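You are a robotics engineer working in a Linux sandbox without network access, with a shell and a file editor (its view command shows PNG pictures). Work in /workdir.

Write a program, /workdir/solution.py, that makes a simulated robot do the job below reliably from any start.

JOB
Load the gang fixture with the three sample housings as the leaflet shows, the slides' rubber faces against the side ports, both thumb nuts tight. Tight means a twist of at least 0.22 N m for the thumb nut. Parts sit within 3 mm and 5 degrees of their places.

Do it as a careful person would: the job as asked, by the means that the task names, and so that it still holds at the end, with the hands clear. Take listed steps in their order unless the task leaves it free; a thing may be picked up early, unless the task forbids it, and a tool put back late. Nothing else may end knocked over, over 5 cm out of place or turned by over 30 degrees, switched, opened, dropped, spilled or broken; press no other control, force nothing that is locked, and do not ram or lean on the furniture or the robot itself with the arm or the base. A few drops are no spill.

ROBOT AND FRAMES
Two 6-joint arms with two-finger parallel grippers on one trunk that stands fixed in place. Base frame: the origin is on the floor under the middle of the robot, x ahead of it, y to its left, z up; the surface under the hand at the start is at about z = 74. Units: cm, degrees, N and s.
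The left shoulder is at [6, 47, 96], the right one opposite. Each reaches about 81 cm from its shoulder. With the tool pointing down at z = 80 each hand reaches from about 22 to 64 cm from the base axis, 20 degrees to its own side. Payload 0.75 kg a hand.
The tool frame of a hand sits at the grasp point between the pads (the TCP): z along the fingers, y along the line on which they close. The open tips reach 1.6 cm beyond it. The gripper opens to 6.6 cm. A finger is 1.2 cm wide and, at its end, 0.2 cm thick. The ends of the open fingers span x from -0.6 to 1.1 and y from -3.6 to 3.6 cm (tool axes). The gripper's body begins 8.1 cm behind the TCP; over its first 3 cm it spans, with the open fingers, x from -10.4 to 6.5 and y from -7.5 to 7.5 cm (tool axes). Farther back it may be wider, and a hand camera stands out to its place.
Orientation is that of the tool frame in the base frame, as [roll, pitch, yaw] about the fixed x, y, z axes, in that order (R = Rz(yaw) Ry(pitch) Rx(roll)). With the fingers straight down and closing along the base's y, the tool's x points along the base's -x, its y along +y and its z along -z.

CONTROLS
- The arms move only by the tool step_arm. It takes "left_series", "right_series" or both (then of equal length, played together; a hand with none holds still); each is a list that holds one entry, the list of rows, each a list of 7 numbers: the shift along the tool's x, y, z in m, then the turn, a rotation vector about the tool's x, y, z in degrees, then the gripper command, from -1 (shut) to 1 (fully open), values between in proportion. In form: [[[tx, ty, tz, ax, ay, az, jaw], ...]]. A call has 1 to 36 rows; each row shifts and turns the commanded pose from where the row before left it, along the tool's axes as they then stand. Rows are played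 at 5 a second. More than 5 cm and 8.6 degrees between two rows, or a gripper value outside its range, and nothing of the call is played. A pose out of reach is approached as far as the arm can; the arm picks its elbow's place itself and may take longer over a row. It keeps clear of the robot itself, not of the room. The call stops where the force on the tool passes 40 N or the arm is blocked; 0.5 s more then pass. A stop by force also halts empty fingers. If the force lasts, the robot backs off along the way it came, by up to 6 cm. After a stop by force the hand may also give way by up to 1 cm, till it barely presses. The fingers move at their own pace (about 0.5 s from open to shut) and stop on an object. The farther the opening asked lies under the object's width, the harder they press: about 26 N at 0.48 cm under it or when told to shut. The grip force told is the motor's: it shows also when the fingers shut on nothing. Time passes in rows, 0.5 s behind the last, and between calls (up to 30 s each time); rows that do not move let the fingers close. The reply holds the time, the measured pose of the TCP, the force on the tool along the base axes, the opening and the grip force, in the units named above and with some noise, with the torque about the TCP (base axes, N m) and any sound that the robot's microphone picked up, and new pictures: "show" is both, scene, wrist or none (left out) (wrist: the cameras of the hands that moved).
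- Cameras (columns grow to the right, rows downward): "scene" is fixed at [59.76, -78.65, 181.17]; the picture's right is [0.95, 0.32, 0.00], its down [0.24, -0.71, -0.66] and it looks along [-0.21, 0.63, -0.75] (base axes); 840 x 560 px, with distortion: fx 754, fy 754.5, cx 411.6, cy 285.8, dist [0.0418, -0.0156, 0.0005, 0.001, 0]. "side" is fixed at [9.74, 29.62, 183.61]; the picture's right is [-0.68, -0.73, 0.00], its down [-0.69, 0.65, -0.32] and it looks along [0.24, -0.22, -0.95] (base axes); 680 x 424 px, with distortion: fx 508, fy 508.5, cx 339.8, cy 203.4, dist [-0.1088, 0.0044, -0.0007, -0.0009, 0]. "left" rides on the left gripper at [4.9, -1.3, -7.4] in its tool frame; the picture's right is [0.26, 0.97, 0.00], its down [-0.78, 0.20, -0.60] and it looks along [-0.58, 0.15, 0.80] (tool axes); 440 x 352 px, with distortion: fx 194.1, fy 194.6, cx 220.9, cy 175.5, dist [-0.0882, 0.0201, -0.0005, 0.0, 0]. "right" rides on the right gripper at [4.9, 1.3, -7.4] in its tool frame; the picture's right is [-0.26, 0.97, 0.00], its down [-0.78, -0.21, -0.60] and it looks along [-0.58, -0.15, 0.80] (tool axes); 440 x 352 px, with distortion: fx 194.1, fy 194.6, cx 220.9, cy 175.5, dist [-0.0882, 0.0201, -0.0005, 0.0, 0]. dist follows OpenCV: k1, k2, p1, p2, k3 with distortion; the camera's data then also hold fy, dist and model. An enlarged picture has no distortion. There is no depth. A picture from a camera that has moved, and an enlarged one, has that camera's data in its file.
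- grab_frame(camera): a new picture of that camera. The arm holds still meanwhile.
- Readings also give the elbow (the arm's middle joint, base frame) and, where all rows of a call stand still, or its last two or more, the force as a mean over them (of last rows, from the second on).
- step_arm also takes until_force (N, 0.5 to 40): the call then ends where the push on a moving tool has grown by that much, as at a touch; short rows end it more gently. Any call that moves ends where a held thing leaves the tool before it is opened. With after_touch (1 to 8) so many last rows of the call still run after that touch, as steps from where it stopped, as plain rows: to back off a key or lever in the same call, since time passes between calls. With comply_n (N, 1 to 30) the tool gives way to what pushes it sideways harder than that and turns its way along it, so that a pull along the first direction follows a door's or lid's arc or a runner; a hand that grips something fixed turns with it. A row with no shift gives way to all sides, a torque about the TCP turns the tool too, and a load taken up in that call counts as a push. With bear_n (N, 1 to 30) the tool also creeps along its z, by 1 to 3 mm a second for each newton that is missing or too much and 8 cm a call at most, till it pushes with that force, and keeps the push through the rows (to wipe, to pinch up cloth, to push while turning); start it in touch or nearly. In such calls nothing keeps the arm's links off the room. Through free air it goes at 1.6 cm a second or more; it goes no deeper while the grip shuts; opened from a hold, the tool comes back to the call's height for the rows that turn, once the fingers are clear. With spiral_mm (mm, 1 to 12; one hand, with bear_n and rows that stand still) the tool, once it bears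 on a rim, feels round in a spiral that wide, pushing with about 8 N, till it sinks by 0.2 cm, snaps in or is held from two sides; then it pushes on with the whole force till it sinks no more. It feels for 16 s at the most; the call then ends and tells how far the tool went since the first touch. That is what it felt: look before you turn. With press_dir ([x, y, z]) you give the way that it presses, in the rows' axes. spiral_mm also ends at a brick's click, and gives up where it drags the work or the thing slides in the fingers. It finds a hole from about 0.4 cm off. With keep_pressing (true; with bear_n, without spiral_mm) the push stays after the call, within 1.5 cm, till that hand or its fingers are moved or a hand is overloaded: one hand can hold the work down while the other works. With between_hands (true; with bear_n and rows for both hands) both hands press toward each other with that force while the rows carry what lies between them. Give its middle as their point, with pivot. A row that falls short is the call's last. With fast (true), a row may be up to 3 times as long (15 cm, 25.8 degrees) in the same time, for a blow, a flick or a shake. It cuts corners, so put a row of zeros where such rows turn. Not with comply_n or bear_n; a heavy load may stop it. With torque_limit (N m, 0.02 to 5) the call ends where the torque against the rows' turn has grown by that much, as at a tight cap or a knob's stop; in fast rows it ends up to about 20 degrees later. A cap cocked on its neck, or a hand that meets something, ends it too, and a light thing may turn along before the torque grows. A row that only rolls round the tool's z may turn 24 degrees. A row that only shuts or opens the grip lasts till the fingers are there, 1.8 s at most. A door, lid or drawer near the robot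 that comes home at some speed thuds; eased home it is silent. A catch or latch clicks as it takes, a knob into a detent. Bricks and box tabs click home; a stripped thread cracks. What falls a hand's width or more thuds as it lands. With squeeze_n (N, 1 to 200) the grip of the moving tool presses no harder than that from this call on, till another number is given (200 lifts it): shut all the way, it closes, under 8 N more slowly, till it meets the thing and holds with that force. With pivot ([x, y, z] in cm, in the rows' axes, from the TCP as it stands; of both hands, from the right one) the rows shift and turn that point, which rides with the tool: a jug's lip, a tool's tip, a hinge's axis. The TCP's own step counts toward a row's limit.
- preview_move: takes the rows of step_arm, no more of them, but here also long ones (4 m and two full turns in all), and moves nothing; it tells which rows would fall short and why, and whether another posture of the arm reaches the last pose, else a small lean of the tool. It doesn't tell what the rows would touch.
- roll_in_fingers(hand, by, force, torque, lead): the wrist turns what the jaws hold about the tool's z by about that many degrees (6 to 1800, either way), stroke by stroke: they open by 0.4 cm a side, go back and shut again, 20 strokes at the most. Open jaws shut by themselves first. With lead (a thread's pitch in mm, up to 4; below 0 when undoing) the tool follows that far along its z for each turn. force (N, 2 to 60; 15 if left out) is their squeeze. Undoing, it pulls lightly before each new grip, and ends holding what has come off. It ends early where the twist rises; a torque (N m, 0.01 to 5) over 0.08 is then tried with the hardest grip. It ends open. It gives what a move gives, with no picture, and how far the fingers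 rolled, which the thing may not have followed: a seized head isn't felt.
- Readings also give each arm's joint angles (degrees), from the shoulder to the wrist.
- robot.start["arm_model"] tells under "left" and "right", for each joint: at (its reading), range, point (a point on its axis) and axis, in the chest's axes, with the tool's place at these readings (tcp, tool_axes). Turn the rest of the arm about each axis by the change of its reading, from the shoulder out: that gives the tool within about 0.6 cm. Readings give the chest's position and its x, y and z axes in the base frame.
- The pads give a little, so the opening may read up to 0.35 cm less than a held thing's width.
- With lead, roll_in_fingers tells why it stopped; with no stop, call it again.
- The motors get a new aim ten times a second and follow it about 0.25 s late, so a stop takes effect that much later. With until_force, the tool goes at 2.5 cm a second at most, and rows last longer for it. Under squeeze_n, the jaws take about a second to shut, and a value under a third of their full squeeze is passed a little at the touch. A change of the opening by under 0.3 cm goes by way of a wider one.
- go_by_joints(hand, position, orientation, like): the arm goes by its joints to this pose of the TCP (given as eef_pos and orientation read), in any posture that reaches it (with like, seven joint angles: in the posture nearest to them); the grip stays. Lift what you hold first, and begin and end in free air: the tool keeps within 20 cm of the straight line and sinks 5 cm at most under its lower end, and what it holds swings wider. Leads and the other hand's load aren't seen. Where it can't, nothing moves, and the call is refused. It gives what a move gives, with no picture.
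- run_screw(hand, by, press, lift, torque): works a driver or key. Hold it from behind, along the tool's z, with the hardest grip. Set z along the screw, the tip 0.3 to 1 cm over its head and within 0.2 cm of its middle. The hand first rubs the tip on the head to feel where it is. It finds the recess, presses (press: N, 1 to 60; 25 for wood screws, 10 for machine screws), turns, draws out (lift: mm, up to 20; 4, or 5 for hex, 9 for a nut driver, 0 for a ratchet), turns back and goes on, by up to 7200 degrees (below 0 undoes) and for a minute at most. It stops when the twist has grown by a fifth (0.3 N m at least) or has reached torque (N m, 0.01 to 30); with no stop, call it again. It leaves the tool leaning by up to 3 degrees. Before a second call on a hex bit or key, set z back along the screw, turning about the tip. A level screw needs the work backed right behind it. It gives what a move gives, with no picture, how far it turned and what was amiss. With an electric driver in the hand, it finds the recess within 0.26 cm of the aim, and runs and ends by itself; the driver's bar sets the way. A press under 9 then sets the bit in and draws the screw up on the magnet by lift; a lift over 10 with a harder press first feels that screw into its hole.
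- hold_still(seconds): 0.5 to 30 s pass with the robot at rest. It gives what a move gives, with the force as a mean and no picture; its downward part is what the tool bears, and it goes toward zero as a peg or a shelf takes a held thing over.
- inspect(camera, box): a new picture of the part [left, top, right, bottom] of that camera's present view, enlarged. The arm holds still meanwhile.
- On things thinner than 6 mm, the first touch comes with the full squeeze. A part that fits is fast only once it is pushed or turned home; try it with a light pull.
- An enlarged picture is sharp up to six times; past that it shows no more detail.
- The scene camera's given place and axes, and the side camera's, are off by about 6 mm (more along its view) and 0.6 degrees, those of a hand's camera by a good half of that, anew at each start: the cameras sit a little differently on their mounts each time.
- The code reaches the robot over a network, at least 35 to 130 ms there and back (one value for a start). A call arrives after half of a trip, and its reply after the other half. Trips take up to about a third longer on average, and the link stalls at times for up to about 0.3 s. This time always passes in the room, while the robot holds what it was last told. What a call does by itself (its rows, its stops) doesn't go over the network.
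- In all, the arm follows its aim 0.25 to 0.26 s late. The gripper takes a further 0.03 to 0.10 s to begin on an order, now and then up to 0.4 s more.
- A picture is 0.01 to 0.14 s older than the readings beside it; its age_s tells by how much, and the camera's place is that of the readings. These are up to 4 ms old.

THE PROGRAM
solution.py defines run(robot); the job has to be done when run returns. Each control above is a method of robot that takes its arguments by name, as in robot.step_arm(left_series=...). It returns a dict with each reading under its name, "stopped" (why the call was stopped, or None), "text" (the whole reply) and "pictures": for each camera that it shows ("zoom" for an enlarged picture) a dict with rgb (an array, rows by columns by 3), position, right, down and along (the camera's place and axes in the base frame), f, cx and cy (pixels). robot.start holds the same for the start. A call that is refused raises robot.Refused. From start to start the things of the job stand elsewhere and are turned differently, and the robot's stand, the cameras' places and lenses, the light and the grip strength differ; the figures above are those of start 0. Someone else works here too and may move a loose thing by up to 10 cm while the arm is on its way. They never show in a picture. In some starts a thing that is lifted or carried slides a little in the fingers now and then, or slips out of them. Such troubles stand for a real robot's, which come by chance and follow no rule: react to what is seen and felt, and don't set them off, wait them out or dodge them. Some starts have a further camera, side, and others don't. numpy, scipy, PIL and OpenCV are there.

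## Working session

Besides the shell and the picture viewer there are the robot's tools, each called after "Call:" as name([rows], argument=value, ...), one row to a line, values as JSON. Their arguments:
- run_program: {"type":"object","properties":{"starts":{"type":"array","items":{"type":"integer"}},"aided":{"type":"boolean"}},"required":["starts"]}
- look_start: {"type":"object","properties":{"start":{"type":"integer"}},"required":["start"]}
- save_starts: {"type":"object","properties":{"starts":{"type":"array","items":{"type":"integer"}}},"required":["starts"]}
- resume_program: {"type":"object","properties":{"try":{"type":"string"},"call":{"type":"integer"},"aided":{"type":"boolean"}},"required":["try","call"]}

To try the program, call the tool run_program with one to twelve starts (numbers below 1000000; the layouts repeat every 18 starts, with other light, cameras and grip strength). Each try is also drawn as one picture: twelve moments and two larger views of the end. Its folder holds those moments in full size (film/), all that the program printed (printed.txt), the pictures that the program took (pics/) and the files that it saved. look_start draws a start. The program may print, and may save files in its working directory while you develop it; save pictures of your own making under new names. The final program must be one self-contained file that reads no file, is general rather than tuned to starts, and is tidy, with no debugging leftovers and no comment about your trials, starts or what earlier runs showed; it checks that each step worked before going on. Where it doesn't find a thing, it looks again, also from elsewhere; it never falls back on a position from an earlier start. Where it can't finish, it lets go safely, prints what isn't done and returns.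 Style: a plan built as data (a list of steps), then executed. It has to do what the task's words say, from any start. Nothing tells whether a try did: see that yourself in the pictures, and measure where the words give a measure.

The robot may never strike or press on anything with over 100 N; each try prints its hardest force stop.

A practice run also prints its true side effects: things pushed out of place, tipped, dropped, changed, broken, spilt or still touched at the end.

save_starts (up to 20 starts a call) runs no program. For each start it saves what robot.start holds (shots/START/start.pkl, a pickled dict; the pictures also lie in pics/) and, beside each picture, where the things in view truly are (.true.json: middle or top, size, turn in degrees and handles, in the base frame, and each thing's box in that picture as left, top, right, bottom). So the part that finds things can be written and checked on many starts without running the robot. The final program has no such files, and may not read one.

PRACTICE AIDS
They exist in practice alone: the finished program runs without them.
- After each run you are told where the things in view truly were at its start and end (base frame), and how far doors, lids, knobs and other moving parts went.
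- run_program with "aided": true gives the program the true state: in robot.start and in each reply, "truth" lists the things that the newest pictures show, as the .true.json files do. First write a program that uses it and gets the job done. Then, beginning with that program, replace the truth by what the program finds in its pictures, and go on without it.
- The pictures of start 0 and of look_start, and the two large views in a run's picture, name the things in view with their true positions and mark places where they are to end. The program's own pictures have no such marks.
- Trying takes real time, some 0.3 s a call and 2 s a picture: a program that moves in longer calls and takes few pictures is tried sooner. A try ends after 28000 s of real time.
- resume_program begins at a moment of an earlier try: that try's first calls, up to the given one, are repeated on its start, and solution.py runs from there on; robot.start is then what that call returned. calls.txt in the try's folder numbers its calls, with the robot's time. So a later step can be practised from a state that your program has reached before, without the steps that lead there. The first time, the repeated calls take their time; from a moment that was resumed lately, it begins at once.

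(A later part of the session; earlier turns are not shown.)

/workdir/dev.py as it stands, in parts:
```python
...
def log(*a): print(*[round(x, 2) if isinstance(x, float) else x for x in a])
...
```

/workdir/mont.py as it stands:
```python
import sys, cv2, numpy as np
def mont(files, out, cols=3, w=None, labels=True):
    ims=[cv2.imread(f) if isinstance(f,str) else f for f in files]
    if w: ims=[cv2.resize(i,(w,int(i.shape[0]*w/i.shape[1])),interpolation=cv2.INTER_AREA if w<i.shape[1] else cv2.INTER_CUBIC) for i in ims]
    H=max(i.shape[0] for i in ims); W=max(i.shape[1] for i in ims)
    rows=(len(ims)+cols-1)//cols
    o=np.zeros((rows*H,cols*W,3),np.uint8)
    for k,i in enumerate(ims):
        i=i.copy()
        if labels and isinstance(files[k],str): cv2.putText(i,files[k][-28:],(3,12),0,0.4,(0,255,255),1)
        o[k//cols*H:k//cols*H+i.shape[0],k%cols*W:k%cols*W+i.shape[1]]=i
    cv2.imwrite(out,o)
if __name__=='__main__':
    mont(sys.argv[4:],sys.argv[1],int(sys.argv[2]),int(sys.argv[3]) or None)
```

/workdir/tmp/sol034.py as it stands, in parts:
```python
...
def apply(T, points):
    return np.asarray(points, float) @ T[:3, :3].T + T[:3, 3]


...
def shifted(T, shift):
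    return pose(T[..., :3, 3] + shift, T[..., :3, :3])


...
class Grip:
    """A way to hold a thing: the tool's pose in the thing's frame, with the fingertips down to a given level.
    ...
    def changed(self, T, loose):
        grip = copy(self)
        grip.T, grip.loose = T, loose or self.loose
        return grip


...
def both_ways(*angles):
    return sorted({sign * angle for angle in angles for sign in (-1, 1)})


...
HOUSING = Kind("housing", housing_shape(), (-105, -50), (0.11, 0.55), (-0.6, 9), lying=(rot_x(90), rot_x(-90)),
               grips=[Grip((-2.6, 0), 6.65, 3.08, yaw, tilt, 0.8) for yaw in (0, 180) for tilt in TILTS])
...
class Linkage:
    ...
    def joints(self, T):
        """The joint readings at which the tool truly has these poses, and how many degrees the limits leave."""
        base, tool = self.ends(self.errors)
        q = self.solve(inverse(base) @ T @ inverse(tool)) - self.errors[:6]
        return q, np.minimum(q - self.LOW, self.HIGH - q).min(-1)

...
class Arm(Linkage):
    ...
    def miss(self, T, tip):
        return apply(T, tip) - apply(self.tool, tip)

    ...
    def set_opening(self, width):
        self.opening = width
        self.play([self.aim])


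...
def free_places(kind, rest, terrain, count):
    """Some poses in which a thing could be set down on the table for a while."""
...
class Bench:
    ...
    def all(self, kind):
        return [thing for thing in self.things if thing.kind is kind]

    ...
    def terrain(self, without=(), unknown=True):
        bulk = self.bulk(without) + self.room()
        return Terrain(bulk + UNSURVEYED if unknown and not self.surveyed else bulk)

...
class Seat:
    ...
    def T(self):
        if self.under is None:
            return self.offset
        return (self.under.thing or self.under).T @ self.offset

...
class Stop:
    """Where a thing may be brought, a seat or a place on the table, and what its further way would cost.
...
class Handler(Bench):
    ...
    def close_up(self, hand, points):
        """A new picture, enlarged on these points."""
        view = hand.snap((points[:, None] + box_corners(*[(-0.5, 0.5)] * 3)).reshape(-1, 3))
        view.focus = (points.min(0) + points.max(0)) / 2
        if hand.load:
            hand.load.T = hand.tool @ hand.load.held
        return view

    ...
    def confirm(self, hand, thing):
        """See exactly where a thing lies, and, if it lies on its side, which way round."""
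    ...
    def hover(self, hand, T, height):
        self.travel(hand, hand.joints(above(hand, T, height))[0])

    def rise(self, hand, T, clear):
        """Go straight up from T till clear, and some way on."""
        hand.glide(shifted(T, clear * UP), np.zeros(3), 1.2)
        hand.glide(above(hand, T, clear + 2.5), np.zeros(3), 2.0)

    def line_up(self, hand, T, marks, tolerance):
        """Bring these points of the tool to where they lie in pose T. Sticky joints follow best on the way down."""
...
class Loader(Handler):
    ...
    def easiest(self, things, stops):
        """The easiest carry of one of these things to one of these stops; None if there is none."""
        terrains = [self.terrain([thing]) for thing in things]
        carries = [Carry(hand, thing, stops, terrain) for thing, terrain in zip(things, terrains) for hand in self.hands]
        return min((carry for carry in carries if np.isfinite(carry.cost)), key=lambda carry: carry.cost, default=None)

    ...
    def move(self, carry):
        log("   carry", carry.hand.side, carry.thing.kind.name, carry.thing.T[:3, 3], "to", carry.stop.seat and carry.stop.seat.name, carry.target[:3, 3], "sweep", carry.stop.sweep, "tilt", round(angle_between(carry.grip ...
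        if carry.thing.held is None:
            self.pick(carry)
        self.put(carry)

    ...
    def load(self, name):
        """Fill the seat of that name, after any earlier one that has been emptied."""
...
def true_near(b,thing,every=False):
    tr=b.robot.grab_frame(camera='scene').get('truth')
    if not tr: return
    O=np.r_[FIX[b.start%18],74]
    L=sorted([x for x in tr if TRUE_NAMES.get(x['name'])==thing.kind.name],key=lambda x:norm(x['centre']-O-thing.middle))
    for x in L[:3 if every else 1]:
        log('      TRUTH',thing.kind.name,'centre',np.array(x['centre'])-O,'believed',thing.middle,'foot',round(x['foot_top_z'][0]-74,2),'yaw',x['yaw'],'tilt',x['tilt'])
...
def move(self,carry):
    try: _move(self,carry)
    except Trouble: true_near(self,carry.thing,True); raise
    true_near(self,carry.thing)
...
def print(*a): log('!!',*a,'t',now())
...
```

```bash
cd /workdir; cat dev.py; cat t25.py; cat build.sh lg.sh resume.sh; cat x15.py | head -60; cp -r src src_ctx9
```

```text
import os
os.environ['OMP_NUM_THREADS']=os.environ['OPENBLAS_NUM_THREADS']='1'
from scipy.optimize import least_squares
import glob, pickle, json, time
for f in sorted(glob.glob('/workdir/src/[a-z]_*.py')): exec(compile(open(f).read(),f,'exec'))
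from mont import mont
def overlay(view,shape,T,k=1,col=(0,255,0),im=None,gamma=0.6,step=2.):
    if im is None:
        im=(255*(view.rgb/255.)**gamma).astype(np.uint8)[...,::-1].copy()
        im=cv2.resize(im,None,fx=k,fy=k,interpolation=cv2.INTER_CUBIC)
    _,px,_=shape.visible_edges(view,T,step)
    for u in (px+.5)*k-.5:
        im[int(round(u[1]))%im.shape[0],int(round(u[0]))%im.shape[1]]=col
    return im
def load(p): return pickle.load(open(p,'rb'))
np.set_printoptions(precision=2,suppress=True,linewidth=170)
def bundle(make,P,free,items,reaches=(6,4,3,2,2),psig=0.15,step=4.,verbose=True):
    """items: dicts with view,T,sig ; refines P (dict) and the poses."""
    P=dict(P); P00=dict(P)
    for it in items: it.setdefault('T0',it['T'].copy()); it.setdefault('tw',np.zeros(6))
    for reach in reaches:
        S=make(P); Ss=[make({**P,k:P[k]+1e-5}) for k in free]; n=len(free); N=n+6*len(items)
        blocks=[]
        for i,it in enumerate(items):
            v,T=it['view'],it['T']; eye=apply(inverse(T),v.eye); sp=step*v.pixel_size(apply(T,S.middle))*1.00137
            X,D=S.edges(eye,sp); keep=v.inside(v.project(apply(T,X)),3)
            keep[keep]=~S.bulk.hides(eye,X[keep])&~v.blockers.hides(v.eye,apply(T,X[keep]))
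            px=v.project(apply(T,X[keep])); nr=unit(v.project(apply(T,(X+.01*D)[keep]))-px)[:,::-1]*[1,-1]
            J=np.zeros((len(px),n+6))
            for j,Sj in enumerate(Ss):
                Xj=Sj.edges(eye,sp)[0]
                if len(Xj)==len(X): J[:,j]=((v.project(apply(T,Xj[keep]))-px)*nr).sum(1)/1e-5
            for j in range(6): J[:,n+j]=((v.project(apply(twisted(it['T0'],it['tw']+.001*np.eye(6)[j],it['T0'][:3,3]),X[keep]))-px)*nr).sum(1)/.001
            blocks.append((np.r_[:n,n+6*i:n+6*i+6],J,*v.edge_peaks(px,nr,reach+1,1))); v.blurred={}
            if not len(px): blocks.pop()
        pr=np.r_[np.full(n,psig),np.concatenate([it['sig'] for it in items])]**-2.
        cur=np.r_[[P[k]-P00[k] for k in free],np.concatenate([it['tw'] for it in items])]; d=np.zeros(N)
        for width in np.geomspace(.6*reach,.3*reach,4):
            H=np.diag(pr); g=-pr*cur; sh=[]
            for idx,J,off,st in blocks:
                miss=off-(J@d[idx])[:,None]; W=st*np.exp(-.5*(miss/width)**2); b=np.arange(len(J)),W.argmax(1); w=W[b]/(2*width)**2
                H[np.ix_(idx,idx)]+=J.T@(J*w[:,None]); g[idx]+=J.T@(w*off[b]); sh.append(((abs(miss[b])<1.1)&(st[b]>.33)).mean())
            d=np.linalg.solve(H,g)
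        for j,k in enumerate(free): P[k]+=d[j]
        for i,it in enumerate(items): it['tw']=it['tw']+d[n+6*i:n+6*i+6]; it['T']=twisted(it['T0'],it['tw'],it['T0'][:3,3]); it['share']=sh[i]
        if verbose: print(reach,np.mean(sh))
    sd=np.sqrt(np.diag(np.linalg.inv(H)))
    print(', '.join(f'{k}={P[k]:.3f}'+(f'(?{sd[j]:.2f})' if sd[j]>.02 else '') for j,k in enumerate(free)))
    return P
def log(*a): print(*[round(x, 2) if isinstance(x, float) else x for x in a])
KINDS={k.name:k for k in globals().values() if isinstance(k,Kind)}
class FakeRobot:
    def __init__(s,n=0): s.start=load(f'/workdir/shots/{n}/start.pkl')
    def grab_frame(s,camera): return dict(pictures={camera:s.start['pictures'][camera]})
def restore(run,name='state.pkl',cls=None,views=True):
    S=load(f'/workdir/runs/{run}/{name}'); b=(cls or Bench)(FakeRobot()); H={h.side:h for h in b.hands}
    for k,d in S['hands'].items(): H[k].__dict__.update(d)
    if run.startswith('016'):
        for h in b.hands: h.stand=shifted(h.stand,0.2*UP)
    if os.path.exists(f'/workdir/runs/{run}/views.pkl') and views:
        F=open(f'/workdir/runs/{run}/views.pkl','rb')
        try:
            while 1: d=pickle.load(F); d['rgb']=cv2.imdecode(d.pop('jpg'),1); S['views'].append(d)
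        except EOFError: pass
    for d in S['views']:
        v=View.__new__(View); v.__dict__.update(d); v.hand=H[d['side']]; v.blurred={}; v.blockers=Bulk(); b.views.append(v)
    b.things=[Thing(KINDS[n],T) for n,T,_ in S['things']]; b.extra=S['extra']
    return b
FIX={**{s:(47,11) for s in(0,2,8,9,13,15,16)},**{s:(57,1) for s in(1,3,7,11,14)},5:(52,6),10:(52,6),4:(47,6),6:(47,21),12:(42,6),17:(42,6)}
NAMES={'sample housing':(HOUSING,180),'blanking slide':(SLIDE,90),'clamp bar':(BAR,90),'sealing sleeve':(SLEEVE,0),'test nipple':(NIPPLE,0),'thumb nut':(NUT,0)}
def true_things(s):
    from vis import truth
    out=[]; F=np.r_[FIX[s%18],74]
    for t in truth(s%18):
        if t['name'] in NAMES:
            k,y=NAMES[t['name']]; T=pose(np.r_[t['centre'][:2],t['foot_top_z'][0]]-F,rot_z(t['yaw']+y))
            if t.get('tilt',0)>45: T=pose(np.r_[t['centre'][:2],74]-F,rot_z(t['yaw']+90))@k.rests[1]
            out.append(Thing(k,T))
    return out
LEAF={1:(12.26,-10.27,3),4:(15.13,13,0),6:(21.8,-10.8,0),9:(20.17,-9.88,-3),13:(20.55,-8.08,1),17:(16.3,1.67,8),0:(16.8,5.2,-2),2:(24.6,-.2,0),3:(16.2,6.2,7),5:(20.2,1.8,-15),7:(18.5,-9.9,3),8:(22.1,8.3,-5),10:(20.3,7.4,-3),11:(24.4,.8,0),12:(21,-2.5,11),14:(21.1,4.8,-8),15:(20.1,4,-2),16:(18,11.4,7)}
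def true_bench(s,cls=None):
    s%=18
    b=(cls or Bench)(FakeRobot()); b.surveyed=True
    for h in b.hands: h.stand=pose(-np.r_[FIX[s],74]); h.q=h.rest.copy()
    TT=true_things(s); sl=np.array([t.T for t in TT if t.kind is SLIDE]); L=LEAF[s]
    for t in TT:
        if t.T[2,2]<.5: t.T=twisted(t.T,np.r_[0,0,0,0,0,180.],t.middle)
    b.things+=TT+[Thing(LEAFLET,pose([*L[:2],0],rot_z(L[2]))),Thing(SLIDE_HOLDER,pose(sl[:,:3,3].mean(0)*[1,1,0],sl[0,:3,:3])),Thing(NIPPLE_HOLDER,pose([-1.4,-32.1,0] if s==4 else [2,-33,0]))]
    return b
from dev import *
import sys, dev, resource
dev.log=lambda *a:0
def tilt(T): return angle_between(T[:3,2],-UP)
class Fake(Loader):
    def move(b,m):
        t=m.thing; txt=f'{t.kind.name[:3]}({t.T[0,3]:.0f},{t.T[1,3]:.0f}){m.hand.side[0]}{tilt(m.pick):.0f}'+(f'w{m.grip.width}y{heading(m.grip.T[:3,1])%180-90:.0f}' if t.kind is SLIDE else '')+(f'c{m.grip.cost:.1f}' if m.grip.cost else '')
        if t.seat: t.seat.thing=None
        t.T,t.seat=m.target,m.stop.seat; t.held=m.hand.load=None
        if t.seat: t.seat.thing=t
        if m.stop.sweep is not None: txt+=f' SWEEP{m.stop.sweep[:2].round(1)} face {heading(t.T[:,0]):.0f} tilt{tilt(m.grip.T):.0f}'; m.hand.load=t; t.grip=m.grip; t.held=inverse(m.grip.T)
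        b.line.append(txt+'>'+(t.seat.name[:1] if t.seat else f'({t.T[0,3]:.0f},{t.T[1,3]:.0f})')+f'[{m.cost:.0f}]')
    def back_off(b,h): pass
    def search(b,t): t.missing=False
LAST=int(os.environ.get('LAST',21))
for s in map(int,sys.argv[1:]):
    b=true_bench(s,Fake); t0=time.time(); b.line=[]
    for k,(step,*a) in enumerate(PLAN[:LAST]):
        if k<3: continue
        try: step(b,*a)
        except Trouble as e: b.line.append('FAIL '+str(e)); break
        if k==5: b.line.append('||')
    print('==',s,FIX[s],len(b.line)-1,'moves',round(time.time()-t0),'s',resource.getrusage(0).ru_maxrss>>10,'MB:',' '.join(b.line))
#!/bin/sh
# build.sh [extra files] : concatenates src into solution.py
cd /workdir; cat src/*.py "$@" > solution.py
#!/bin/sh
# lg.sh RUN from [to]
sed -n "/STEP $2 /,/STEP ${3:-99} /p" /workdir/runs/$1/log.txt | grep -v "^  File\|^    [a-z~]\|^  *[~^]" | sed 's/raw \[[^]]*\]//; s/  */ /g; s/\[ /[/g; s/ \]/]/g; s/\b0\././g' | cut -c1-${W:-150}
#!/bin/sh
# resume.sh RUN STEP [LAST] [extra files]: builds a solution that goes on from that step, prints the call
cd /workdir; R=$1; S=$2; L=${3:-99}; shift; shift; shift
./build.sh xlog.py x11.py "$@"; echo "RESUME='/workdir/runs/$R/step$S.pkl'; LAST=$L" >> solution.py
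python3 - $R $S <<'P'
import sys,re
R,S=sys.argv[1:]
t=float(re.search(rf'STEP {S} .* t ([\d.]+) cpu',open(f'/workdir/runs/{R}/log.txt').read()).group(1))
L=[l.split() for l in open(f'/workdir/runs/{R}/calls.txt')]
k=[l for l in L if float(l[1])<=t+.051 and l[3]=='step_arm'][-1]; print('call',k)
P
def run(robot):
    start=int(re.search(r'start(\d+)',os.getcwd()).group(1))
    b=Loader(robot); keep=[{k:getattr(h,k) for k in('sag','slack','aim','command','in_step','opening')} for h in b.hands]
    load_state(b,f'/workdir/runs/033_start{start}/step3.pkl')
    for h,k in zip(b.hands,keep): h.__dict__.update(k)
    def shot(h,prev):
        q=h.q.copy(); r=dict(h.reply); v=h.snap(box_corners((-8,8),(-13,13),(2,6))); v.extra=dict(q=q,raw=r[h.side+'_joint angles'],aim=h.aim.copy(),slack=h.slack.copy(),prev=prev,ft=r[h.side+'_contact_force']); h.q=q
        log(v.number,h.side,q,v.q-q)
    h=b.hands[0]; log([k for k in robot.inspect(camera='left',box=[0,0,100,80]).keys()])
    q0=np.array([-47.1,60.5,22,14.2,70,-33])
    p=h.q.copy(); b.travel(h,q0); shot(h,p)
    for k in range(11):
        p=h.q.copy(); h.play([h.aim+np.r_[0,0,0,0,0,(-1)**k*1.]]); shot(h,p)
    rnd=np.random.default_rng(0)
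    for h in b.hands:
        q=rnd.uniform([-75,2,22,-55,22,-150],[75,66,110,55,112,150],(300000,6)); q[::2,2]=rnd.uniform(22,40,150000); T=h.true_pose(q)
        k=(T[:,2,3]>14)&(T[:,2,3]<25)&(T[:,2,2]<-.55)&(abs(T[:,1,3])<18)&(abs(T[:,0,3])<14); q,T=q[k],T[k]
        k=(b.terrain().gaps(T,gripper(h.sign,6.6).body,2)[0]>2.5)&(b.terrain().gaps(T,gripper(h.sign,6.6).tips,2)[0]>2); q,T=q[k][:2000],T[k][:2000]
        k=h.would_see(T,FIXTURE.probes(pose())[0]).mean(1)>.55
        for g in q[k][:26]:
            p=h.q.copy(); b.travel(h,g); shot(h,p)
    dump(b,'state.pkl')
```

```bash
cd /workdir; ls runs/034_start12 runs/034_start12/film; W=150 ./lg.sh 034_start12 6 7 | head -40; python3 - <<'E'
import json,glob
f=sorted(glob.glob('shots/12/pics/*scene*.true.json'))
d=json.load(open(f[0]))
for x in (d if isinstance(d,list) else d.get('things',d)):
    if 'housing' in str(x.get('name')): print(x)
E
```

```text
runs/034_start12:
calls.txt
film
film.png
log.txt
pics
printed.txt
solution.py
state.pkl
step3.pkl
step4.pkl
step5.pkl
step6.pkl
step7.pkl
step8.pkl
views.pkl

runs/034_start12/film:
00_0s.png
01_19s.png
02_28s.png
03_45s.png
04_81s.png
05_93s.png
06_145s.png
07_165s.png
08_198s.png
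09_225s.png
10_239s.png
11_268s.png
STEP 6 load right housing t 28.0 cpu 4.6 MB 144
 carry left housing [9.44 33.26 .] to right housing [-1.5 -9. 2.2] sweep None tilt 8 yaw 90 w 3.08 cost .78 t 28.0
 look 3 housing 0 [-. .01 -.1 -.18 .07 .23] .67 449 1.34
 look 3 housing 1 [. .01 -.11 -.31 .08 .25] .68 455 .74
 line up [.02 -.02 .06]
 width 3.14 3.08 [.02 -.06 .06]
 TRUTH housing centre [1.9 35.5 2.5] believed [9.46 33.28 5.08] foot -.3 yaw 169.0 tilt 93
 TRUTH housing centre [8. 24. 5.2] believed [9.46 33.28 5.08] foot .0 yaw -178.0 tilt 0
 TRUTH housing centre [4.2 44.1 5.1] believed [9.46 33.28 5.08] foot -1.4 yaw -18.0 tilt 11
!! load: the left arm was stopped: stopped in row 9 (left hand): the held thing left the tool; the commanded pose is now the measured one t 44.8
!! a housing has left the fingers t 45.9
 candidate housing [7.95 24. -.13] 2 .47 .71 395 .85 False
 candidate housing [7.94 23.99 -.12] 1 .47 .73 420 .87 False
 search housing 8 [.0, .0, .0, .48] [.17 .09 .98 8.08 18.79 15.39]
 candidate housing [7.95 23.96 -.09] 1 .56 .7 667 .87 False
 candidate housing [7.81 23.74 .34] -1 .64 .6 630 .79 False
 search housing 14 [.0, .0, .0, .0, .44] [-.02 .08 1. 9.14 19.02 15.34]
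 candidate housing [7.93 23.98 -.08] 1 .63 .65 597 .84 False
 candidate housing [.43 29.4 2.66] 167 .47 .57 304 .71 True
 candidate housing [.66 30.22 2.43] -12 .68 .71 381 .92 True
 search housing 28 [.92] [.21 .98 . .68 30.22 2.55]
 TRUTH housing centre [1.9 35.5 2.5] believed [1.79 35.28 2.55] foot -.3 yaw 169.0 tilt 93
 TRUTH housing centre [4.2 44.1 5.1] believed [1.79 35.28 2.55] foot -1.4 yaw -18.0 tilt 11
 TRUTH housing centre [8. 24. 5.2] believed [1.79 35.28 2.55] foot .0 yaw -178.0 tilt 0
 carry left housing [7.93 24.12 .] to right housing [-1.5 -9. 2.2] sweep None tilt 8 yaw 90 w 3.08 cost .79 t 145.4
 look 17 housing 0 [.02 -.06 -.09 -.15 .12 .07] .65 442 1.15
 look 17 housing 1 [.02 -.06 -.1 -.25 .14 .08] .65 442 .57
 line up [.03 .05 .03]
 width 3.12 3.08 [-.03 .05 .04]
 look 18 housing 0 [.13 .01 -.03 -.04 .07 -.23] .69 392 .96
 look 18 housing 1 [.13 .01 -.03 -.09 .08 -.24] .69 393 .07
 look 19 fixture 0 [.02 -.01 .02 -.1 .03 -.24] .85 740 .49
 line up [-.01 .04 .04 -.01 .1 .05]
 insert .9 [.06 .03 -1.38] [.7, -.7, .7]
 insert .9 [.14 .03 -.55] [-.6, 1.7, .9]
 insert .9 [-. .08 -.05] [1.2, .2, 6.5]
 look 20 fixture 0 [.01 .02 .03 -.14 .01 -.27] .81 1010 .87
 look 20 housing 0 [-.01 -.09 .05 .11 .12 -.11] .74 336 .37
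 put off .1 .2
 TRUTH housing centre [-1.4 -9.1 7.4] believed [-1.48 -9. 7.38] foot 2.2 yaw 180.0 tilt 0
{'name': 'sample housing', 'centre': [50.0, 30.0, 79.2], 'size': [14.8, 5.2, 10.4], 'yaw': -178.0, 'tilt': 0, 'foot_top_z': [74.0, 84.4], 'box': [396, 196, 450, 239]}
{'name': 'sample housing', 'centre': [51.5, 39.2, 79.2], 'size': [14.8, 5.2, 10.4], 'yaw': 178.0, 'tilt': 0, 'foot_top_z': [74.0, 84.4], 'box': [399, 164, 445, 196]}
{'name': 'sample housing', 'centre': [46.7, 49.3, 79.2], 'size': [14.8, 5.2, 10.4], 'yaw': -6.0, 'tilt': 0, 'foot_top_z': [74.0, 84.4], 'box': [346, 140, 412, 174]}
```

```bash
cd /workdir
cat > x16.py <<'E'
def probe(b):
    th=min(b.all(HOUSING),key=lambda t:t.T[1,3]); h=b.hands[0]
    for place,level,w in (((-4.53,-0.88),9.35,1.46),((-5.9,0.55),8.65,2.8),((-5.6,-0.9),8.65,3.56),((-6.0,0.6),9.0,2.8),((-4.2,0),7.9,5.7)):
        gs=[Grip(place,level,w,yaw,0) for yaw in(90,-90)]
        if w>5: gs=[g.changed(shifted(g.T,0*X),False) for g in gs]
        g=max(gs,key=lambda g:h.joints(th.T@g.T)[1])
        h.opening=min(w+1,6.6); b.hover(h,th.T@g.T,5); b.confirm(h,th); tool=th.T@g.T
        try: b.line_up(h,tool,g.pad[None],0.15)
        except Trouble as e: log(e)
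        h.set_opening(0.0); log('PROBE',place,level,w,'->',h.width,h.miss(tool,g.pad)); b.close_up(h,th.corners)
        h.set_opening(min(w+1,6.6)); b.rise(h,tool,2)
def lay(b,side):
    th=min(b.all(HOUSING),key=lambda t:t.T[1,3]); h=b.hands[0]
    HOUSING.grips=[Grip((-5.75,0.5*np.sign(tilt)*np.sign(yaw)*SG),8.58,3.1,yaw,tilt,0.5,2,loose=True) for yaw in(-90,90) for tilt in both_ways(30,38,45,52,60)]
    for rest in (HOUSING.rests[side],HOUSING.rests[0]):
        ter=b.terrain([th]); stops=[Stop(T) for T in free_places(HOUSING,rest,ter,400)]
        c=b.easiest([th],stops); log('rest',rest[2,:3],c and c.cost)
        if c: b.move(c); true_near(b,th)
SG=1
PLAN=PLAN[:3]+[(probe,),(lay,1),(lay,2)]
E
python3 - <<'E'
from dev import *
for yaw in(-90,90):
  for tilt in(-45,45):
    g=Grip((-5.75,0),8.58,3.1,yaw,tilt,0.5); print(yaw,tilt,g.T[:3,2],apply(g.T,g.pad),apply(g.T,[[.85,0,1.62],[-.22,0,1.62]]).ravel())
print([r[2] for r in HOUSING.rests])
E
```

```text
-90 -45 [-0.    0.71 -0.71] [-5.75  0.    9.32] [-5.75  0.74  9.36 -5.75 -0.01  8.6 ]
-90 45 [ 0.   -0.71 -0.71] [-5.75  0.    9.32] [-5.75  0.04  8.58 -5.75 -0.72  9.34]
90 -45 [-0.   -0.71 -0.71] [-5.75  0.    9.32] [-5.75 -0.74  9.36 -5.75  0.01  8.6 ]
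90 45 [ 0.    0.71 -0.71] [-5.75  0.    9.32] [-5.75 -0.04  8.58 -5.75  0.72  9.34]
[array([ 0.,  0.,  1., -0.]), array([0.  , 1.  , 0.  , 2.55]), array([ 0.  , -1.  ,  0.  ,  2.55])]
```

```bash
cd /workdir; python3 - <<'E'
s=open('x16.py').read()
a=s.index("    HOUSING.grips="); b=s.index("    for rest in")
s=s[:a]+"    HOUSING.grips=[Grip((x,0.55*k),8.58,w,yaw,-k*np.sign(yaw)*tilt,0.5,2,loose=True) for k,x,w in((1,-6.03,2.65),(-1,-5.58,3.5)) for yaw in(-90,90) for tilt in (30,38,45,52,60)]\n"+s[b:]
open('x16.py','w').write(s)
E
./build.sh xlog.py x11.py x16.py; ls runs/*_start13/step3.pkl
```

```text
runs/034_start13/step3.pkl
```

Call:
run_program(starts=[13], aided=true)

```text
start 13: the program ran to its end; ended at 551 s after 307 calls; force stops 1, the hardest at 40 N; side effects: none; picture: runs/038_start13/film.png
truly, at the start (base frame, cm): sample housing middle [48.1, 32.8, 79.2], turned 141.0 degrees; blanking slide middle [40.4, -11.8, 79.9], turned -92.0 degrees; sealing sleeve middle [28.3, -8.0, 74.9], turned 74.0 degrees; test nipple middle [59.2, -20.7, 75.8], turned -180.0 degrees; sample housing middle [54.4, 47.8, 79.2], turned -170.0 degrees; blanking slide middle [45.2, -12.0, 79.9], turned -92.0 degrees; sealing sleeve middle [30.1, -17.2, 74.9], turned -120.0 degrees; test nipple middle [61.5, 5.7, 75.8], turned 97.0 degrees; sample housing middle [46.0, 57.2, 79.2], turned -170.0 degrees; blanking slide middle [50.0, -12.2, 79.9], turned -92.0 degrees; sealing sleeve middle [59.4, -10.5, 74.9], turned 107.0 degrees; test nipple middle [62.4, 1.0, 75.8], turned 105.0 degrees; clamp bar middle [29.8, 13.5, 74.6], turned -99.0 degrees; thumb nut middle [34.1, 34.5, 74.9], turned 154.0 degrees; thumb nut middle [28.3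, 45.7, 74.9], turned -12.0 degrees; slide holder middle [45.3, -12.0, 75.5], turned -92.0 degrees
truly, at the end (base frame, cm): sample housing middle [52.3, 36.5, 76.5], turned 13.0 degrees; blanking slide middle [40.4, -11.8, 79.9], turned -92.0 degrees; sealing sleeve middle [28.3, -8.0, 74.9], turned 74.0 degrees; test nipple middle [59.2, -20.7, 75.8], turned -180.0 degrees; sample housing middle [54.4, 47.8, 79.2], turned -170.0 degrees; blanking slide middle [45.2, -12.0, 79.9], turned -92.0 degrees; sealing sleeve middle [30.1, -17.2, 74.9], turned -120.0 degrees; test nipple middle [61.5, 5.7, 75.8], turned 97.0 degrees; sample housing middle [46.0, 57.2, 79.2], turned -170.0 degrees; blanking slide middle [50.0, -12.2, 79.9], turned -92.0 degrees; sealing sleeve middle [59.4, -10.5, 74.9], turned 107.0 degrees; test nipple middle [62.4, 1.0, 75.8], turned 105.0 degrees; clamp bar middle [29.8, 13.5, 74.6], turned -99.0 degrees; thumb nut middle [29.2, 39.9, 74.9], turned 143.0 degrees; thumb nut middle [28.3, 45.7, 74.9], turned -12.0 degrees; brown mailer left wall top middle [37.8, -57.3, 74.1], turned to 0.0 degrees (shut 90.0, open 0.0)
truly, parts that move: brown mailer left wall top turns from 90 (shut) to 0 (open) degrees: 0 at the start, 0 to 0 on the way, 0 at the end
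FAILED step 5 2
```

```bash
cd /workdir; W=170 ./lg.sh 038_start13 3 | head -150
```

```text
STEP 3 probe t .0 cpu 1.54 MB 91
 look 0 housing 0 [-.01 .01 -.04 .09 .16 -.35] .72 516 .72
 look 0 housing 1 [-.02 .01 -.03 .06 .48 -.34] .73 524 .97
 line up [.13 -.02 -.02]
PROBE (-4.53, -.88) 9.35 1.46 -> 1.45 [.09 -.01 -.02]
 look 2 housing 0 [.39 -.22 .01 .08 .03 .18] .72 605 2.31
 look 2 housing 1 [.39 -.21 .01 .15 .01 .16] .73 614 .4
 line up [-.04 -.03 -.07]
PROBE (-5.9, .55) 8.65 2.8 -> 2.73 [-.03 -.03 -.06]
 look 4 housing 0 [.11 -.12 .03 .24 -.09 -.23] .74 556 1.44
 line up [-.11 .08 -.11]
PROBE (-5.6, -.9) 8.65 3.56 -> 3.66 [-.1 .06 -.08]
 look 6 housing 0 [.11 -.03 .01 .16 .03 -.03] .78 644 .59
 line up [-.12 -.2 .08]
 short .22 3.2
 line up [.01 -.03 -.15]
PROBE (-6.0, .6) 9.0 2.8 -> 2.62 [.04 -.04 -.14]
 look 8 housing 0 [-.01 -.1 -.05 -.04 -.06 -.61] .73 511 .45
 short .23 9.2
 short .22 10.9
 short .19 17.1
 line up [-.16 . -.19]
 short .23 8.7
 short .23 9.1
 short .22 10.2
 line up [-.1 -.01 -.22]
PROBE (-4.2, 0) 7.9 5.7 -> 6.28 [-.13 .04 -.24]
STEP 4 lay 1 t 73.7 cpu 7.87 MB 129
rest [. 1. .] None
rest [. . 1.] 4.31
 carry left housing [1.63 21.45 .02] to None [-4.01 32.02 .] sweep None tilt 30 yaw 180 w 2.65 cost 4.31 t 73.7
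 look 10 housing 0 [-. -.1 -.01 .08 .08 -.4] .69 383 .37
 look 10 housing 1 [-.02 -.1 .02 . .44 -.36] .73 401 .81
 line up [. .01 -.07]
 width 2.73 2.65 [. .02 -.05]
 look 11 housing 0 [-.01 .03 .06 -.07 -.09 -.15] .65 318 .41
 look 11 housing 1 [-.03 .04 .08 .84 -1.25 -.38] .67 334 .2
 short .31 .3
 short .3 .6
 short .18 .5
 line up [.05 -.03 -.18]
 set down [.3 .06 -.2]
 set down [.32 .12 -.18]
 set down [.32 .14 -.18]
 look 12 housing 0 [-.14 -.36 .02 .12 .2 .1] .7 376 2.59
 look 12 housing 1 [-.15 -.34 .07 .41 .56 .1] .74 394 2.25
 TRUTH housing centre [-4.2 31.6 5.2] believed [-4.14 31.64 5.21] foot .0 yaw 120.0 tilt 0
 TRUTH housing centre [-4.2 31.6 5.2] believed [-4.14 31.64 5.21] foot .0 yaw 120.0 tilt 0
STEP 5 lay 2 t 107.8 cpu 16.25 MB 141
rest [. -1. .] 14.11
 carry left housing [-4.16 31.67 .02] to None [-4. 36.07 2.55] sweep None tilt 45 yaw 180 w 3.5 cost 14.11 t 107.8
 look 13 housing 0 [-.02 . .1 .02 -. .48] .71 300 .77
 look 13 housing 1 [-.02 . .11 .07 -.03 .5] .72 302 .31
 line up [.01 .03 .04]
 width 3.66 3.5 [-.06 .09 .01]
 look 14 housing 0 [.02 -.07 -.19 -.35 -.22 .16] .58 302 3.06
 look 14 housing 1 [.07 -.03 -.26 .85 -2.14 .49] .64 335 .52
 line up [-.04 -.01 -.01]
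 set down [-.12 -.03 -.04]
 look 15 housing 0 [.21 -.02 -.02 -.04 -.12 .02] .64 359 .8
 look 15 housing 1 [.22 -.02 -.01 .32 -.67 .11] .71 399 2.32
 look 15 housing 0 [.2 -.16 -.03 -.04 .03 .53] .41 195 .88
 look 15 housing 1 [.08 -.17 .14 -.18 .5 .67] .43 205 1.69
 TRUTH housing centre [-8.2 33.4 2.5] believed [-8.28 33.48 2.54] foot -.3 yaw -60.0 tilt 93
 TRUTH housing centre [-8.2 33.4 2.5] believed [-8.28 33.48 2.54] foot -.3 yaw -60.0 tilt 93
rest [. . 1.] 9.7
 carry left housing [-3.79 36.07 2.61] to None [-11.52 30.49 .] sweep None tilt 60 yaw 0 w 3.5 cost 9.7 t 149.8
 look 16 housing 0 [.07 .01 .07 -.09 -.07 .02] .72 457 .61
 look 16 housing 1 [.07 -. .08 -.07 -.32 -.06] .73 477 .62
 look 16 housing 0 [.33 .02 .1 -.08 -.01 2.73] .42 140 3.85
 look 16 housing 1 [.64 .2 .2 .18 .04 2.72] .43 138 2.02
 line up [-.02 -.09 -.09]
 width 3.61 3.5 [-.03 -.13 -.05]
 look 17 housing 0 [-.02 .01 -.14 .02 -1.04 .44] .69 296 3.4
 look 17 housing 1 [-.04 .07 -.21 -.92 -1.69 .33] .71 306 .74
 short 1.41 33.1
 TRUTH housing centre [-11.1 30.4 7.] believed [-11.44 30.37 8.79] foot 1.5 yaw -166.0 tilt 3
 TRUTH housing centre [-1. 46.2 5.2] believed [-11.44 30.37 8.79] foot .0 yaw -170.0 tilt 0
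 TRUTH housing centre [7.4 36.8 5.2] believed [-11.44 30.37 8.79] foot .0 yaw -170.0 tilt 0
!! lay: the left hand has met something t 185.5
rest [. -1. .] 3.84
 carry left housing [-11.38 30.34 3.61] to None [5.02 29.68 2.55] sweep None tilt 60 yaw 0 w 3.5 cost 3.84 t 186.7
 look 18 housing 0 [-. -.02 .06 .07 .07 .14] .7 300 .42
 look 18 housing 1 [. .02 -.05 3.18 .03 .41] .73 312 .25
 line up [-.1 .2 .3]
 set down [-.06 .13 .01]
 look 19 housing 0 [-.03 -.02 -.07 .09 -.15 .07] .69 424 .81
 look 19 housing 1 [-.02 -.03 -.05 .45 -.25 .02] .71 437 1.14
 look 19 housing 0 [.12 .32 -.07 -.03 -.05 2.91] .37 125 3.84
 look 19 housing 1 [.13 .29 -.14 .1 -.36 4.08] .43 140 1.69
 TRUTH housing centre [4.9 24.4 2.5] believed [4.97 24.48 2.48] foot -.3 yaw 1.0 tilt 93
 TRUTH housing centre [4.9 24.4 2.5] believed [4.97 24.48 2.48] foot -.3 yaw 1.0 tilt 93
rest [. . 1.] 9.1
 carry left housing [4.99 29.66 2.49] to None [-11.52 30.49 .] sweep None tilt 60 yaw 0 w 3.5 cost 9.1 t 205.9
 look 20 housing 0 [-.02 -. -. .06 -.08 .06] .69 442 .17
 look 20 housing 1 [-.02 -. .01 .28 -.15 .02] .69 439 .4
 look 20 housing 0 [.09 .24 -.1 -.01 -.1 2.75] .44 159 3.45
 look 20 housing 1 [.09 .24 -.11 -.1 -.14 2.85] .46 166 .75
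 line up [.07 -.06 .22]
 width 3.65 3.5 [.14 -.1 .28]
 look 21 housing 0 [-.01 -.02 -.1 -.15 .06 .01] .66 268 .66
 look 21 housing 1 [-.04 .1 -.18 -2.5 -.95 -.08] .71 291 .28
 short 1.38 25.2
 TRUTH housing centre [-11. 30.3 6.8] believed [-11.38 30.05 8.79] foot 1.5 yaw -166.0 tilt 3
 TRUTH housing centre [-1. 46.2 5.2] believed [-11.38 30.05 8.79] foot .0 yaw -170.0 tilt 0
 TRUTH housing centre [7.4 36.8 5.2] believed [-11.38 30.05 8.79] foot .0 yaw -170.0 tilt 0
!! lay: the left hand has met something t 235.1
rest [. -1. .] 3.84
 carry left housing [-11.31 29.96 3.61] to None [5.02 29.68 2.55] sweep None tilt 60 yaw 0 w 3.5 cost 3.84 t 236.2
 look 22 housing 0 [-. .03 -.01 .1 .51 -1.26] .72 291 3.3
 look 22 housing 1 [-. .06 -.13 3.59 .31 -1.12] .79 315 .58
 line up [.04 .01 .42]
 set down [-.03 . .18]
 look 23 housing 0 [-.02 -.03 -.07 .06 -.14 -.11] .69 421 .72
 look 23 housing 1 [-.01 -.03 -.05 .38 -.24 -.17] .72 435 .88
 look 23 housing 0 [.09 .27 .01 -.08 -.07 3.03] .43 127 3.39
 look 23 housing 1 [.12 .58 -.22 -.03 -.12 2.98] .48 139 2.02
 TRUTH housing centre [5. 24.4 2.5] believed [4.98 24.47 2.48] foot -.3 yaw .0 tilt 93
 TRUTH housing centre [5. 24.4 2.5] believed [4.98 24.47 2.48] foot -.3 yaw .0 tilt 93
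rest [. . 1.] 9.08
 carry left housing [5.01 29.65 2.49] to None [-11.52 30.49 .] sweep None tilt 60 yaw 0 w 3.5 cost 9.08 t 256.1
 look 24 housing 0 [. -.03 -. .06 -.08 -.05] .7 460 .19
 look 24 housing 1 [. -.04 .01 .33 -.14 -.08] .71 466 .51
 look 24 housing 0 [.09 .09 .02 .05 -.04 2.65] .43 158 2.03
 look 24 housing 1 [.14 -.1 .23 .65 .07 -1.47] .53 207 3.16
 short .32 4.8
 short .31 5.8
 short .27 9.1
 line up [-.18 .36 -.27]
 line up [.23 -.25 .44]
 short .21 1.9
 line up [.06 -.02 -.05]
 width .0 3.5 [-.04 .08 -.]
 TRUTH housing centre [4.3 25.7 2.5] believed [4.98 24.44 2.48] foot -.3 yaw 11.0 tilt 93
 TRUTH housing centre [7.4 36.8 5.2] believed [4.98 24.44 2.48] foot .0 yaw -170.0 tilt 0
 TRUTH housing centre [-1. 46.2 5.2] believed [4.98 24.44 2.48] foot .0 yaw -170.0 tilt 0
!! lay: a housing was missed t 280.8
 candidate housing [4.92 21.88 2.57] -173 .47 .62 171 .76 True
 candidate housing [3.49 30.87 2.64] -170 .49 .77 343 .91 True
 search housing 8 [.91] [.17 -.98 . 3.49 30.87 2.62]
 TRUTH housing centre [4.3 25.7 2.5] believed [4.37 25.77 2.62] foot -.3 yaw 11.0 tilt 93
 TRUTH housing centre [7.4 36.8 5.2] believed [4.37 25.77 2.62] foot .0 yaw -170.0 tilt 0
 TRUTH housing centre [-1. 46.2 5.2] believed [4.37 25.77 2.62] foot .0 yaw -170.0 tilt 0
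rest [. -1. .] 7.74
 carry left housing [3.49 30.87 2.62] to None [-4. 36.07 2.55] sweep None tilt 60 yaw 180 w 3.5 cost 7.74 t 288.5
 look 27 housing 0 [-.06 .01 -.2 .08 -.05 .39] .67 387 2.99
 look 27 housing 1 [-.06 .02 -.2 .22 -.05 .4] .67 388 1.2
 look 27 housing 0 [-.02 -.01 . .08 -.02 .97] .38 154 .36
 look 27 housing 1 [.11 1.43 -.08 -.13 .12 1.07] .43 174 3.54
 short .26 2.1
```

```bash
cd /workdir; grep -h '!!' runs/034_start13/log.txt | cut -c1-150; echo; for r in runs/03[34]_start*; do echo $r $(grep -c 'not where it was' $r/log.txt) $(grep -c 'has left the fingers' $r/log.txt) $(grep -c 'has slid' $r/log.txt) $(tail -1 $r/log.txt | cut -c1-30); done; grep -A4 'carry.*nut' runs/034_start13/log.txt | head -20 | cut -c1-200
```

```text
!! load: the slide has slid in the fingers t 646.4
!! load: the slide has slid in the fingers t 660.3
!! load: a nipple lies the other way round t 943.3
!! load: a nipple is not where it was t 979.7

runs/033_start1 0 0 1 FAILED
runs/033_start11 0 0 0 FAILED
runs/033_start12 0 0 0 FAILED
runs/033_start15 0 0 0 DONE 1021.5
runs/033_start17 0 0 0 FAILED
runs/033_start2 1 0 0 FAILED
runs/033_start3 0 0 0 FAILED
runs/033_start4 0 0 1 FAILED
runs/033_start6 0 0 0 DONE 1180.5
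runs/033_start7 0 1 0 FAILED
runs/034_start1 2 1 1 FAILED
runs/034_start10 0 0 0 FAILED
runs/034_start12 0 1 1 FAILED
runs/034_start13 1 0 2 DONE 1612.7
runs/034_start14 0 1 0 FAILED
runs/034_start3 3 1 2 FAILED
runs/034_start4 0 0 0 DONE 1097.2
runs/034_start5 0 2 4 FAILED
runs/034_start8 0 0 3 DONE 1220.0
runs/034_start9 1 1 3 DONE 1981.3
   carry left nut [-12.85  23.51   0.08] to None [-20.5  -8.5   0. ] sweep None tilt 10 yaw 90 w 3.28 cost 9.82 t 1096.5
      look 113 nut 0 [ 0.05  0.03 -0.11  0.   -0.01 -0.  ] 0.69 212 0.9
      look 113 nut 1 [ 0.06  0.04 -0.15  0.02 -0.09 -0.  ] 0.75 229 0.61
      line up [ 0.08 -0.01  0.04]
      width 3.29 3.28 [ 0.1  -0.04  0.07]
--
   carry right nut [-20.39  -8.54  -0.02] to right nut [ -1.03 -15.5   14.48] sweep None tilt 1 yaw 90 w 3.28 cost 3.25 t 1067.5
      look 116 nut 0 [-0.08 -0.06 -0.05  0.    0.    0.  ] 0.68 201 0.26
      look 116 nut 1 [-0.09 -0.05 -0.08  0.08  0.06  0.  ] 0.74 218 0.2
      line up [-0.1  -0.17 -0.01]
      width 3.21 3.28 [-0.09 -0.12  0.06]
--
   carry left nut [-18.68  34.85   0.04] to left nut [-1.03 15.5  14.48] sweep None tilt 0 yaw 90 w 3.28 cost 2.0 t 1132.1
      look 119 nut 0 [ 0.12 -0.03 -0.01 -0.    0.   -0.  ] 0.7 221 0.19
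      look 119 nut 1 [ 0.13 -0.04 -0.02 -0.   -0.04 -0.  ] 0.75 235 0.05
      short 0.18 3.8
      line up [-0.08  0.1  -0.03]
```

View /workdir/runs/038_start13/film.png

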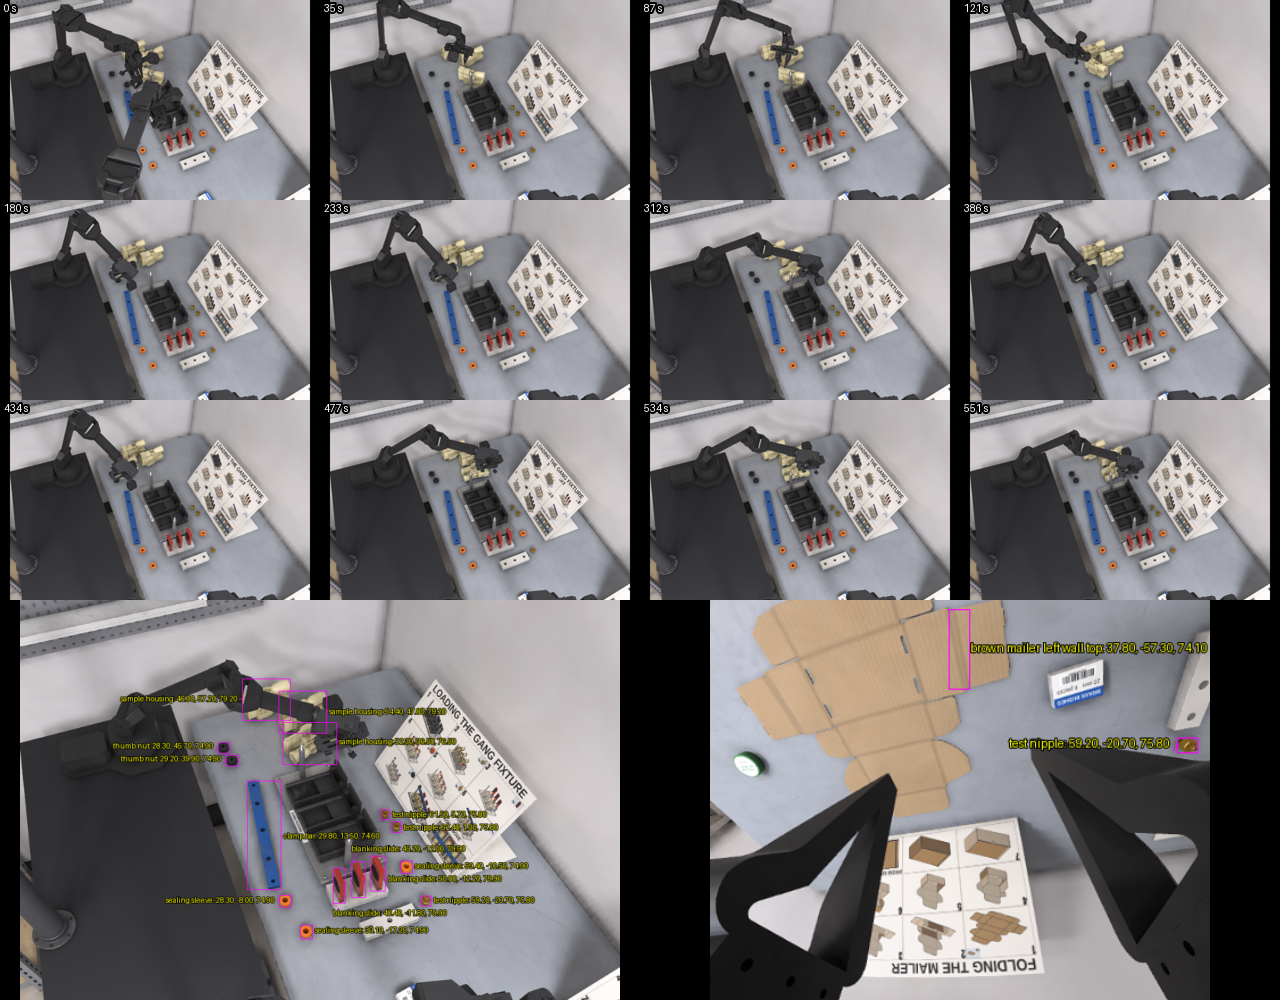

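```bash
cd /workdir; W=150 ./lg.sh 038_start13 3 | tail -n +150 | grep -v 'look\|centre \[7.4\|centre \[-1. \|candidate'
```

```text
 short .26 2.1
 line up [.26 -.1 .51]
 short .61 -4.5
 line up [.04 -.02 .04]
 width 3.62 3.5 [.03 -.01 .05]
 TRUTH housing centre [-8.5 33.3 8.8] believed [-8.49 33.5 9.1] foot 5.9 yaw -59.0 tilt 93
!! lay: the housing has slid in the fingers t 325.3
rest [. -1. .] 2.29
 carry left housing [-4.16 36.2 10.01] to None [5.02 29.68 2.55] sweep None tilt 70 yaw 180 w 3.5 cost 2.29 t 328.7
 line up [-.24 .26 -.12]
 set down [-.07 -.02 -.03]
 TRUTH housing centre [5.1 24.4 2.5] believed [5.12 24.46 2.39] foot -.3 yaw .0 tilt 93
 TRUTH housing centre [5.1 24.4 2.5] believed [5.12 24.46 2.39] foot -.3 yaw .0 tilt 93
rest [. . 1.] 9.24
 carry left housing [5.17 29.64 2.39] to None [-11.52 30.49 .] sweep None tilt 60 yaw 0 w 3.5 cost 9.24 t 346.1
 short .28 .5
 line up [-.06 .02 -.04]
 width 3.6 3.5 [-.08 .05 -.04]
 short .65 9.7
 short .66 16.2
 TRUTH housing centre [-11.4 30.3 6.2] believed [-11.1 30.13 9.22] foot .8 yaw -166.0 tilt 3
!! lay: the left hand has met something t 385.8
rest [. -1. .] 3.84
 carry left housing [-11.02 30.09 4.04] to None [5.02 29.68 2.55] sweep None tilt 60 yaw 0 w 3.5 cost 3.84 t 387.0
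 line up [.31 -.21 .56]
 set down [.17 -.06 .22]
 TRUTH housing centre [4.7 24.5 2.5] believed [4.79 24.63 2.51] foot -.3 yaw 1.0 tilt 93
 TRUTH housing centre [4.7 24.5 2.5] believed [4.79 24.63 2.51] foot -.3 yaw 1.0 tilt 93
rest [. . 1.] 8.98
 carry left housing [4.8 29.81 2.52] to None [-11.52 30.49 .] sweep None tilt 60 yaw 0 w 3.5 cost 8.98 t 407.4
 line up [.11 . -.]
 width 3.61 3.5 [-. -.01 .02]
 short .53 14.5
 short .53 17.0
 short .54 19.5
 line up [-.29 -.01 -.54]
 set down [-.3 -.09 -1.07]
 set down [-.28 -.15 -1.09]
 TRUTH housing centre [-11.2 30.4 6.] believed [-11.34 30.13 9.01] foot .6 yaw -165.0 tilt 1
!! lay: the left arm was stopped: stopped in row 7 (left hand): the force on the tool passed its limit at 40 N (the readings are from after the stop);
rest [. -1. .] 3.84
 carry left housing [-11.18 29.92 3.83] to None [5.02 29.68 2.55] sweep None tilt 60 yaw 0 w 3.5 cost 3.84 t 450.6
 line up [-.03 .05 .]
 set down [.06 -.17 .03]
 TRUTH housing centre [4.8 24.7 2.5] believed [4.79 24.83 2.49] foot -.3 yaw 1.0 tilt 93
 TRUTH housing centre [4.8 24.7 2.5] believed [4.79 24.83 2.49] foot -.3 yaw 1.0 tilt 93
rest [. . 1.] 9.0
 carry left housing [4.76 30.02 2.5] to None [-11.52 30.49 .] sweep None tilt 60 yaw 0 w 3.5 cost 9.0 t 472.1
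 short .44 1.9
 line up [.07 -.06 -.06]
 width 3.63 3.5 [.22 -.14 .03]
 short .65 11.7
 short .62 19.3
 TRUTH housing centre [-11.3 30.2 6.1] believed [-11.07 30.3 8.84] foot .8 yaw -166.0 tilt 2
!! lay: the left hand has met something t 508.1
rest [. -1. .] 3.84
 carry left housing [-10.99 30.25 3.66] to None [5.02 29.68 2.55] sweep None tilt 60 yaw 0 w 3.5 cost 3.84 t 509.2
 line up [.09 -.1 .41]
 set down [-.09 -.02 .08]
 TRUTH housing centre [5.1 24.5 2.5] believed [5.19 24.66 2.5] foot -.3 yaw 1.0 tilt 93
 TRUTH housing centre [5.1 24.5 2.5] believed [5.19 24.66 2.5] foot -.3 yaw 1.0 tilt 93
rest [. . 1.] 9.19
 carry left housing [5.12 29.84 2.51] to None [-11.52 30.49 .] sweep None tilt 60 yaw 0 w 3.5 cost 9.19 t 528.5
 short .21 4.7
 line up [.46 -.04 .77]
 line up [-.03 -.11 -.15]
 width .0 3.5 [-.15 -.02 -.12]
 TRUTH housing centre [5.3 25.5 2.5] believed [5.2 24.65 2.46] foot -.3 yaw 13.0 tilt 93
!! lay: a housing was missed t 551.1
FAILED
```

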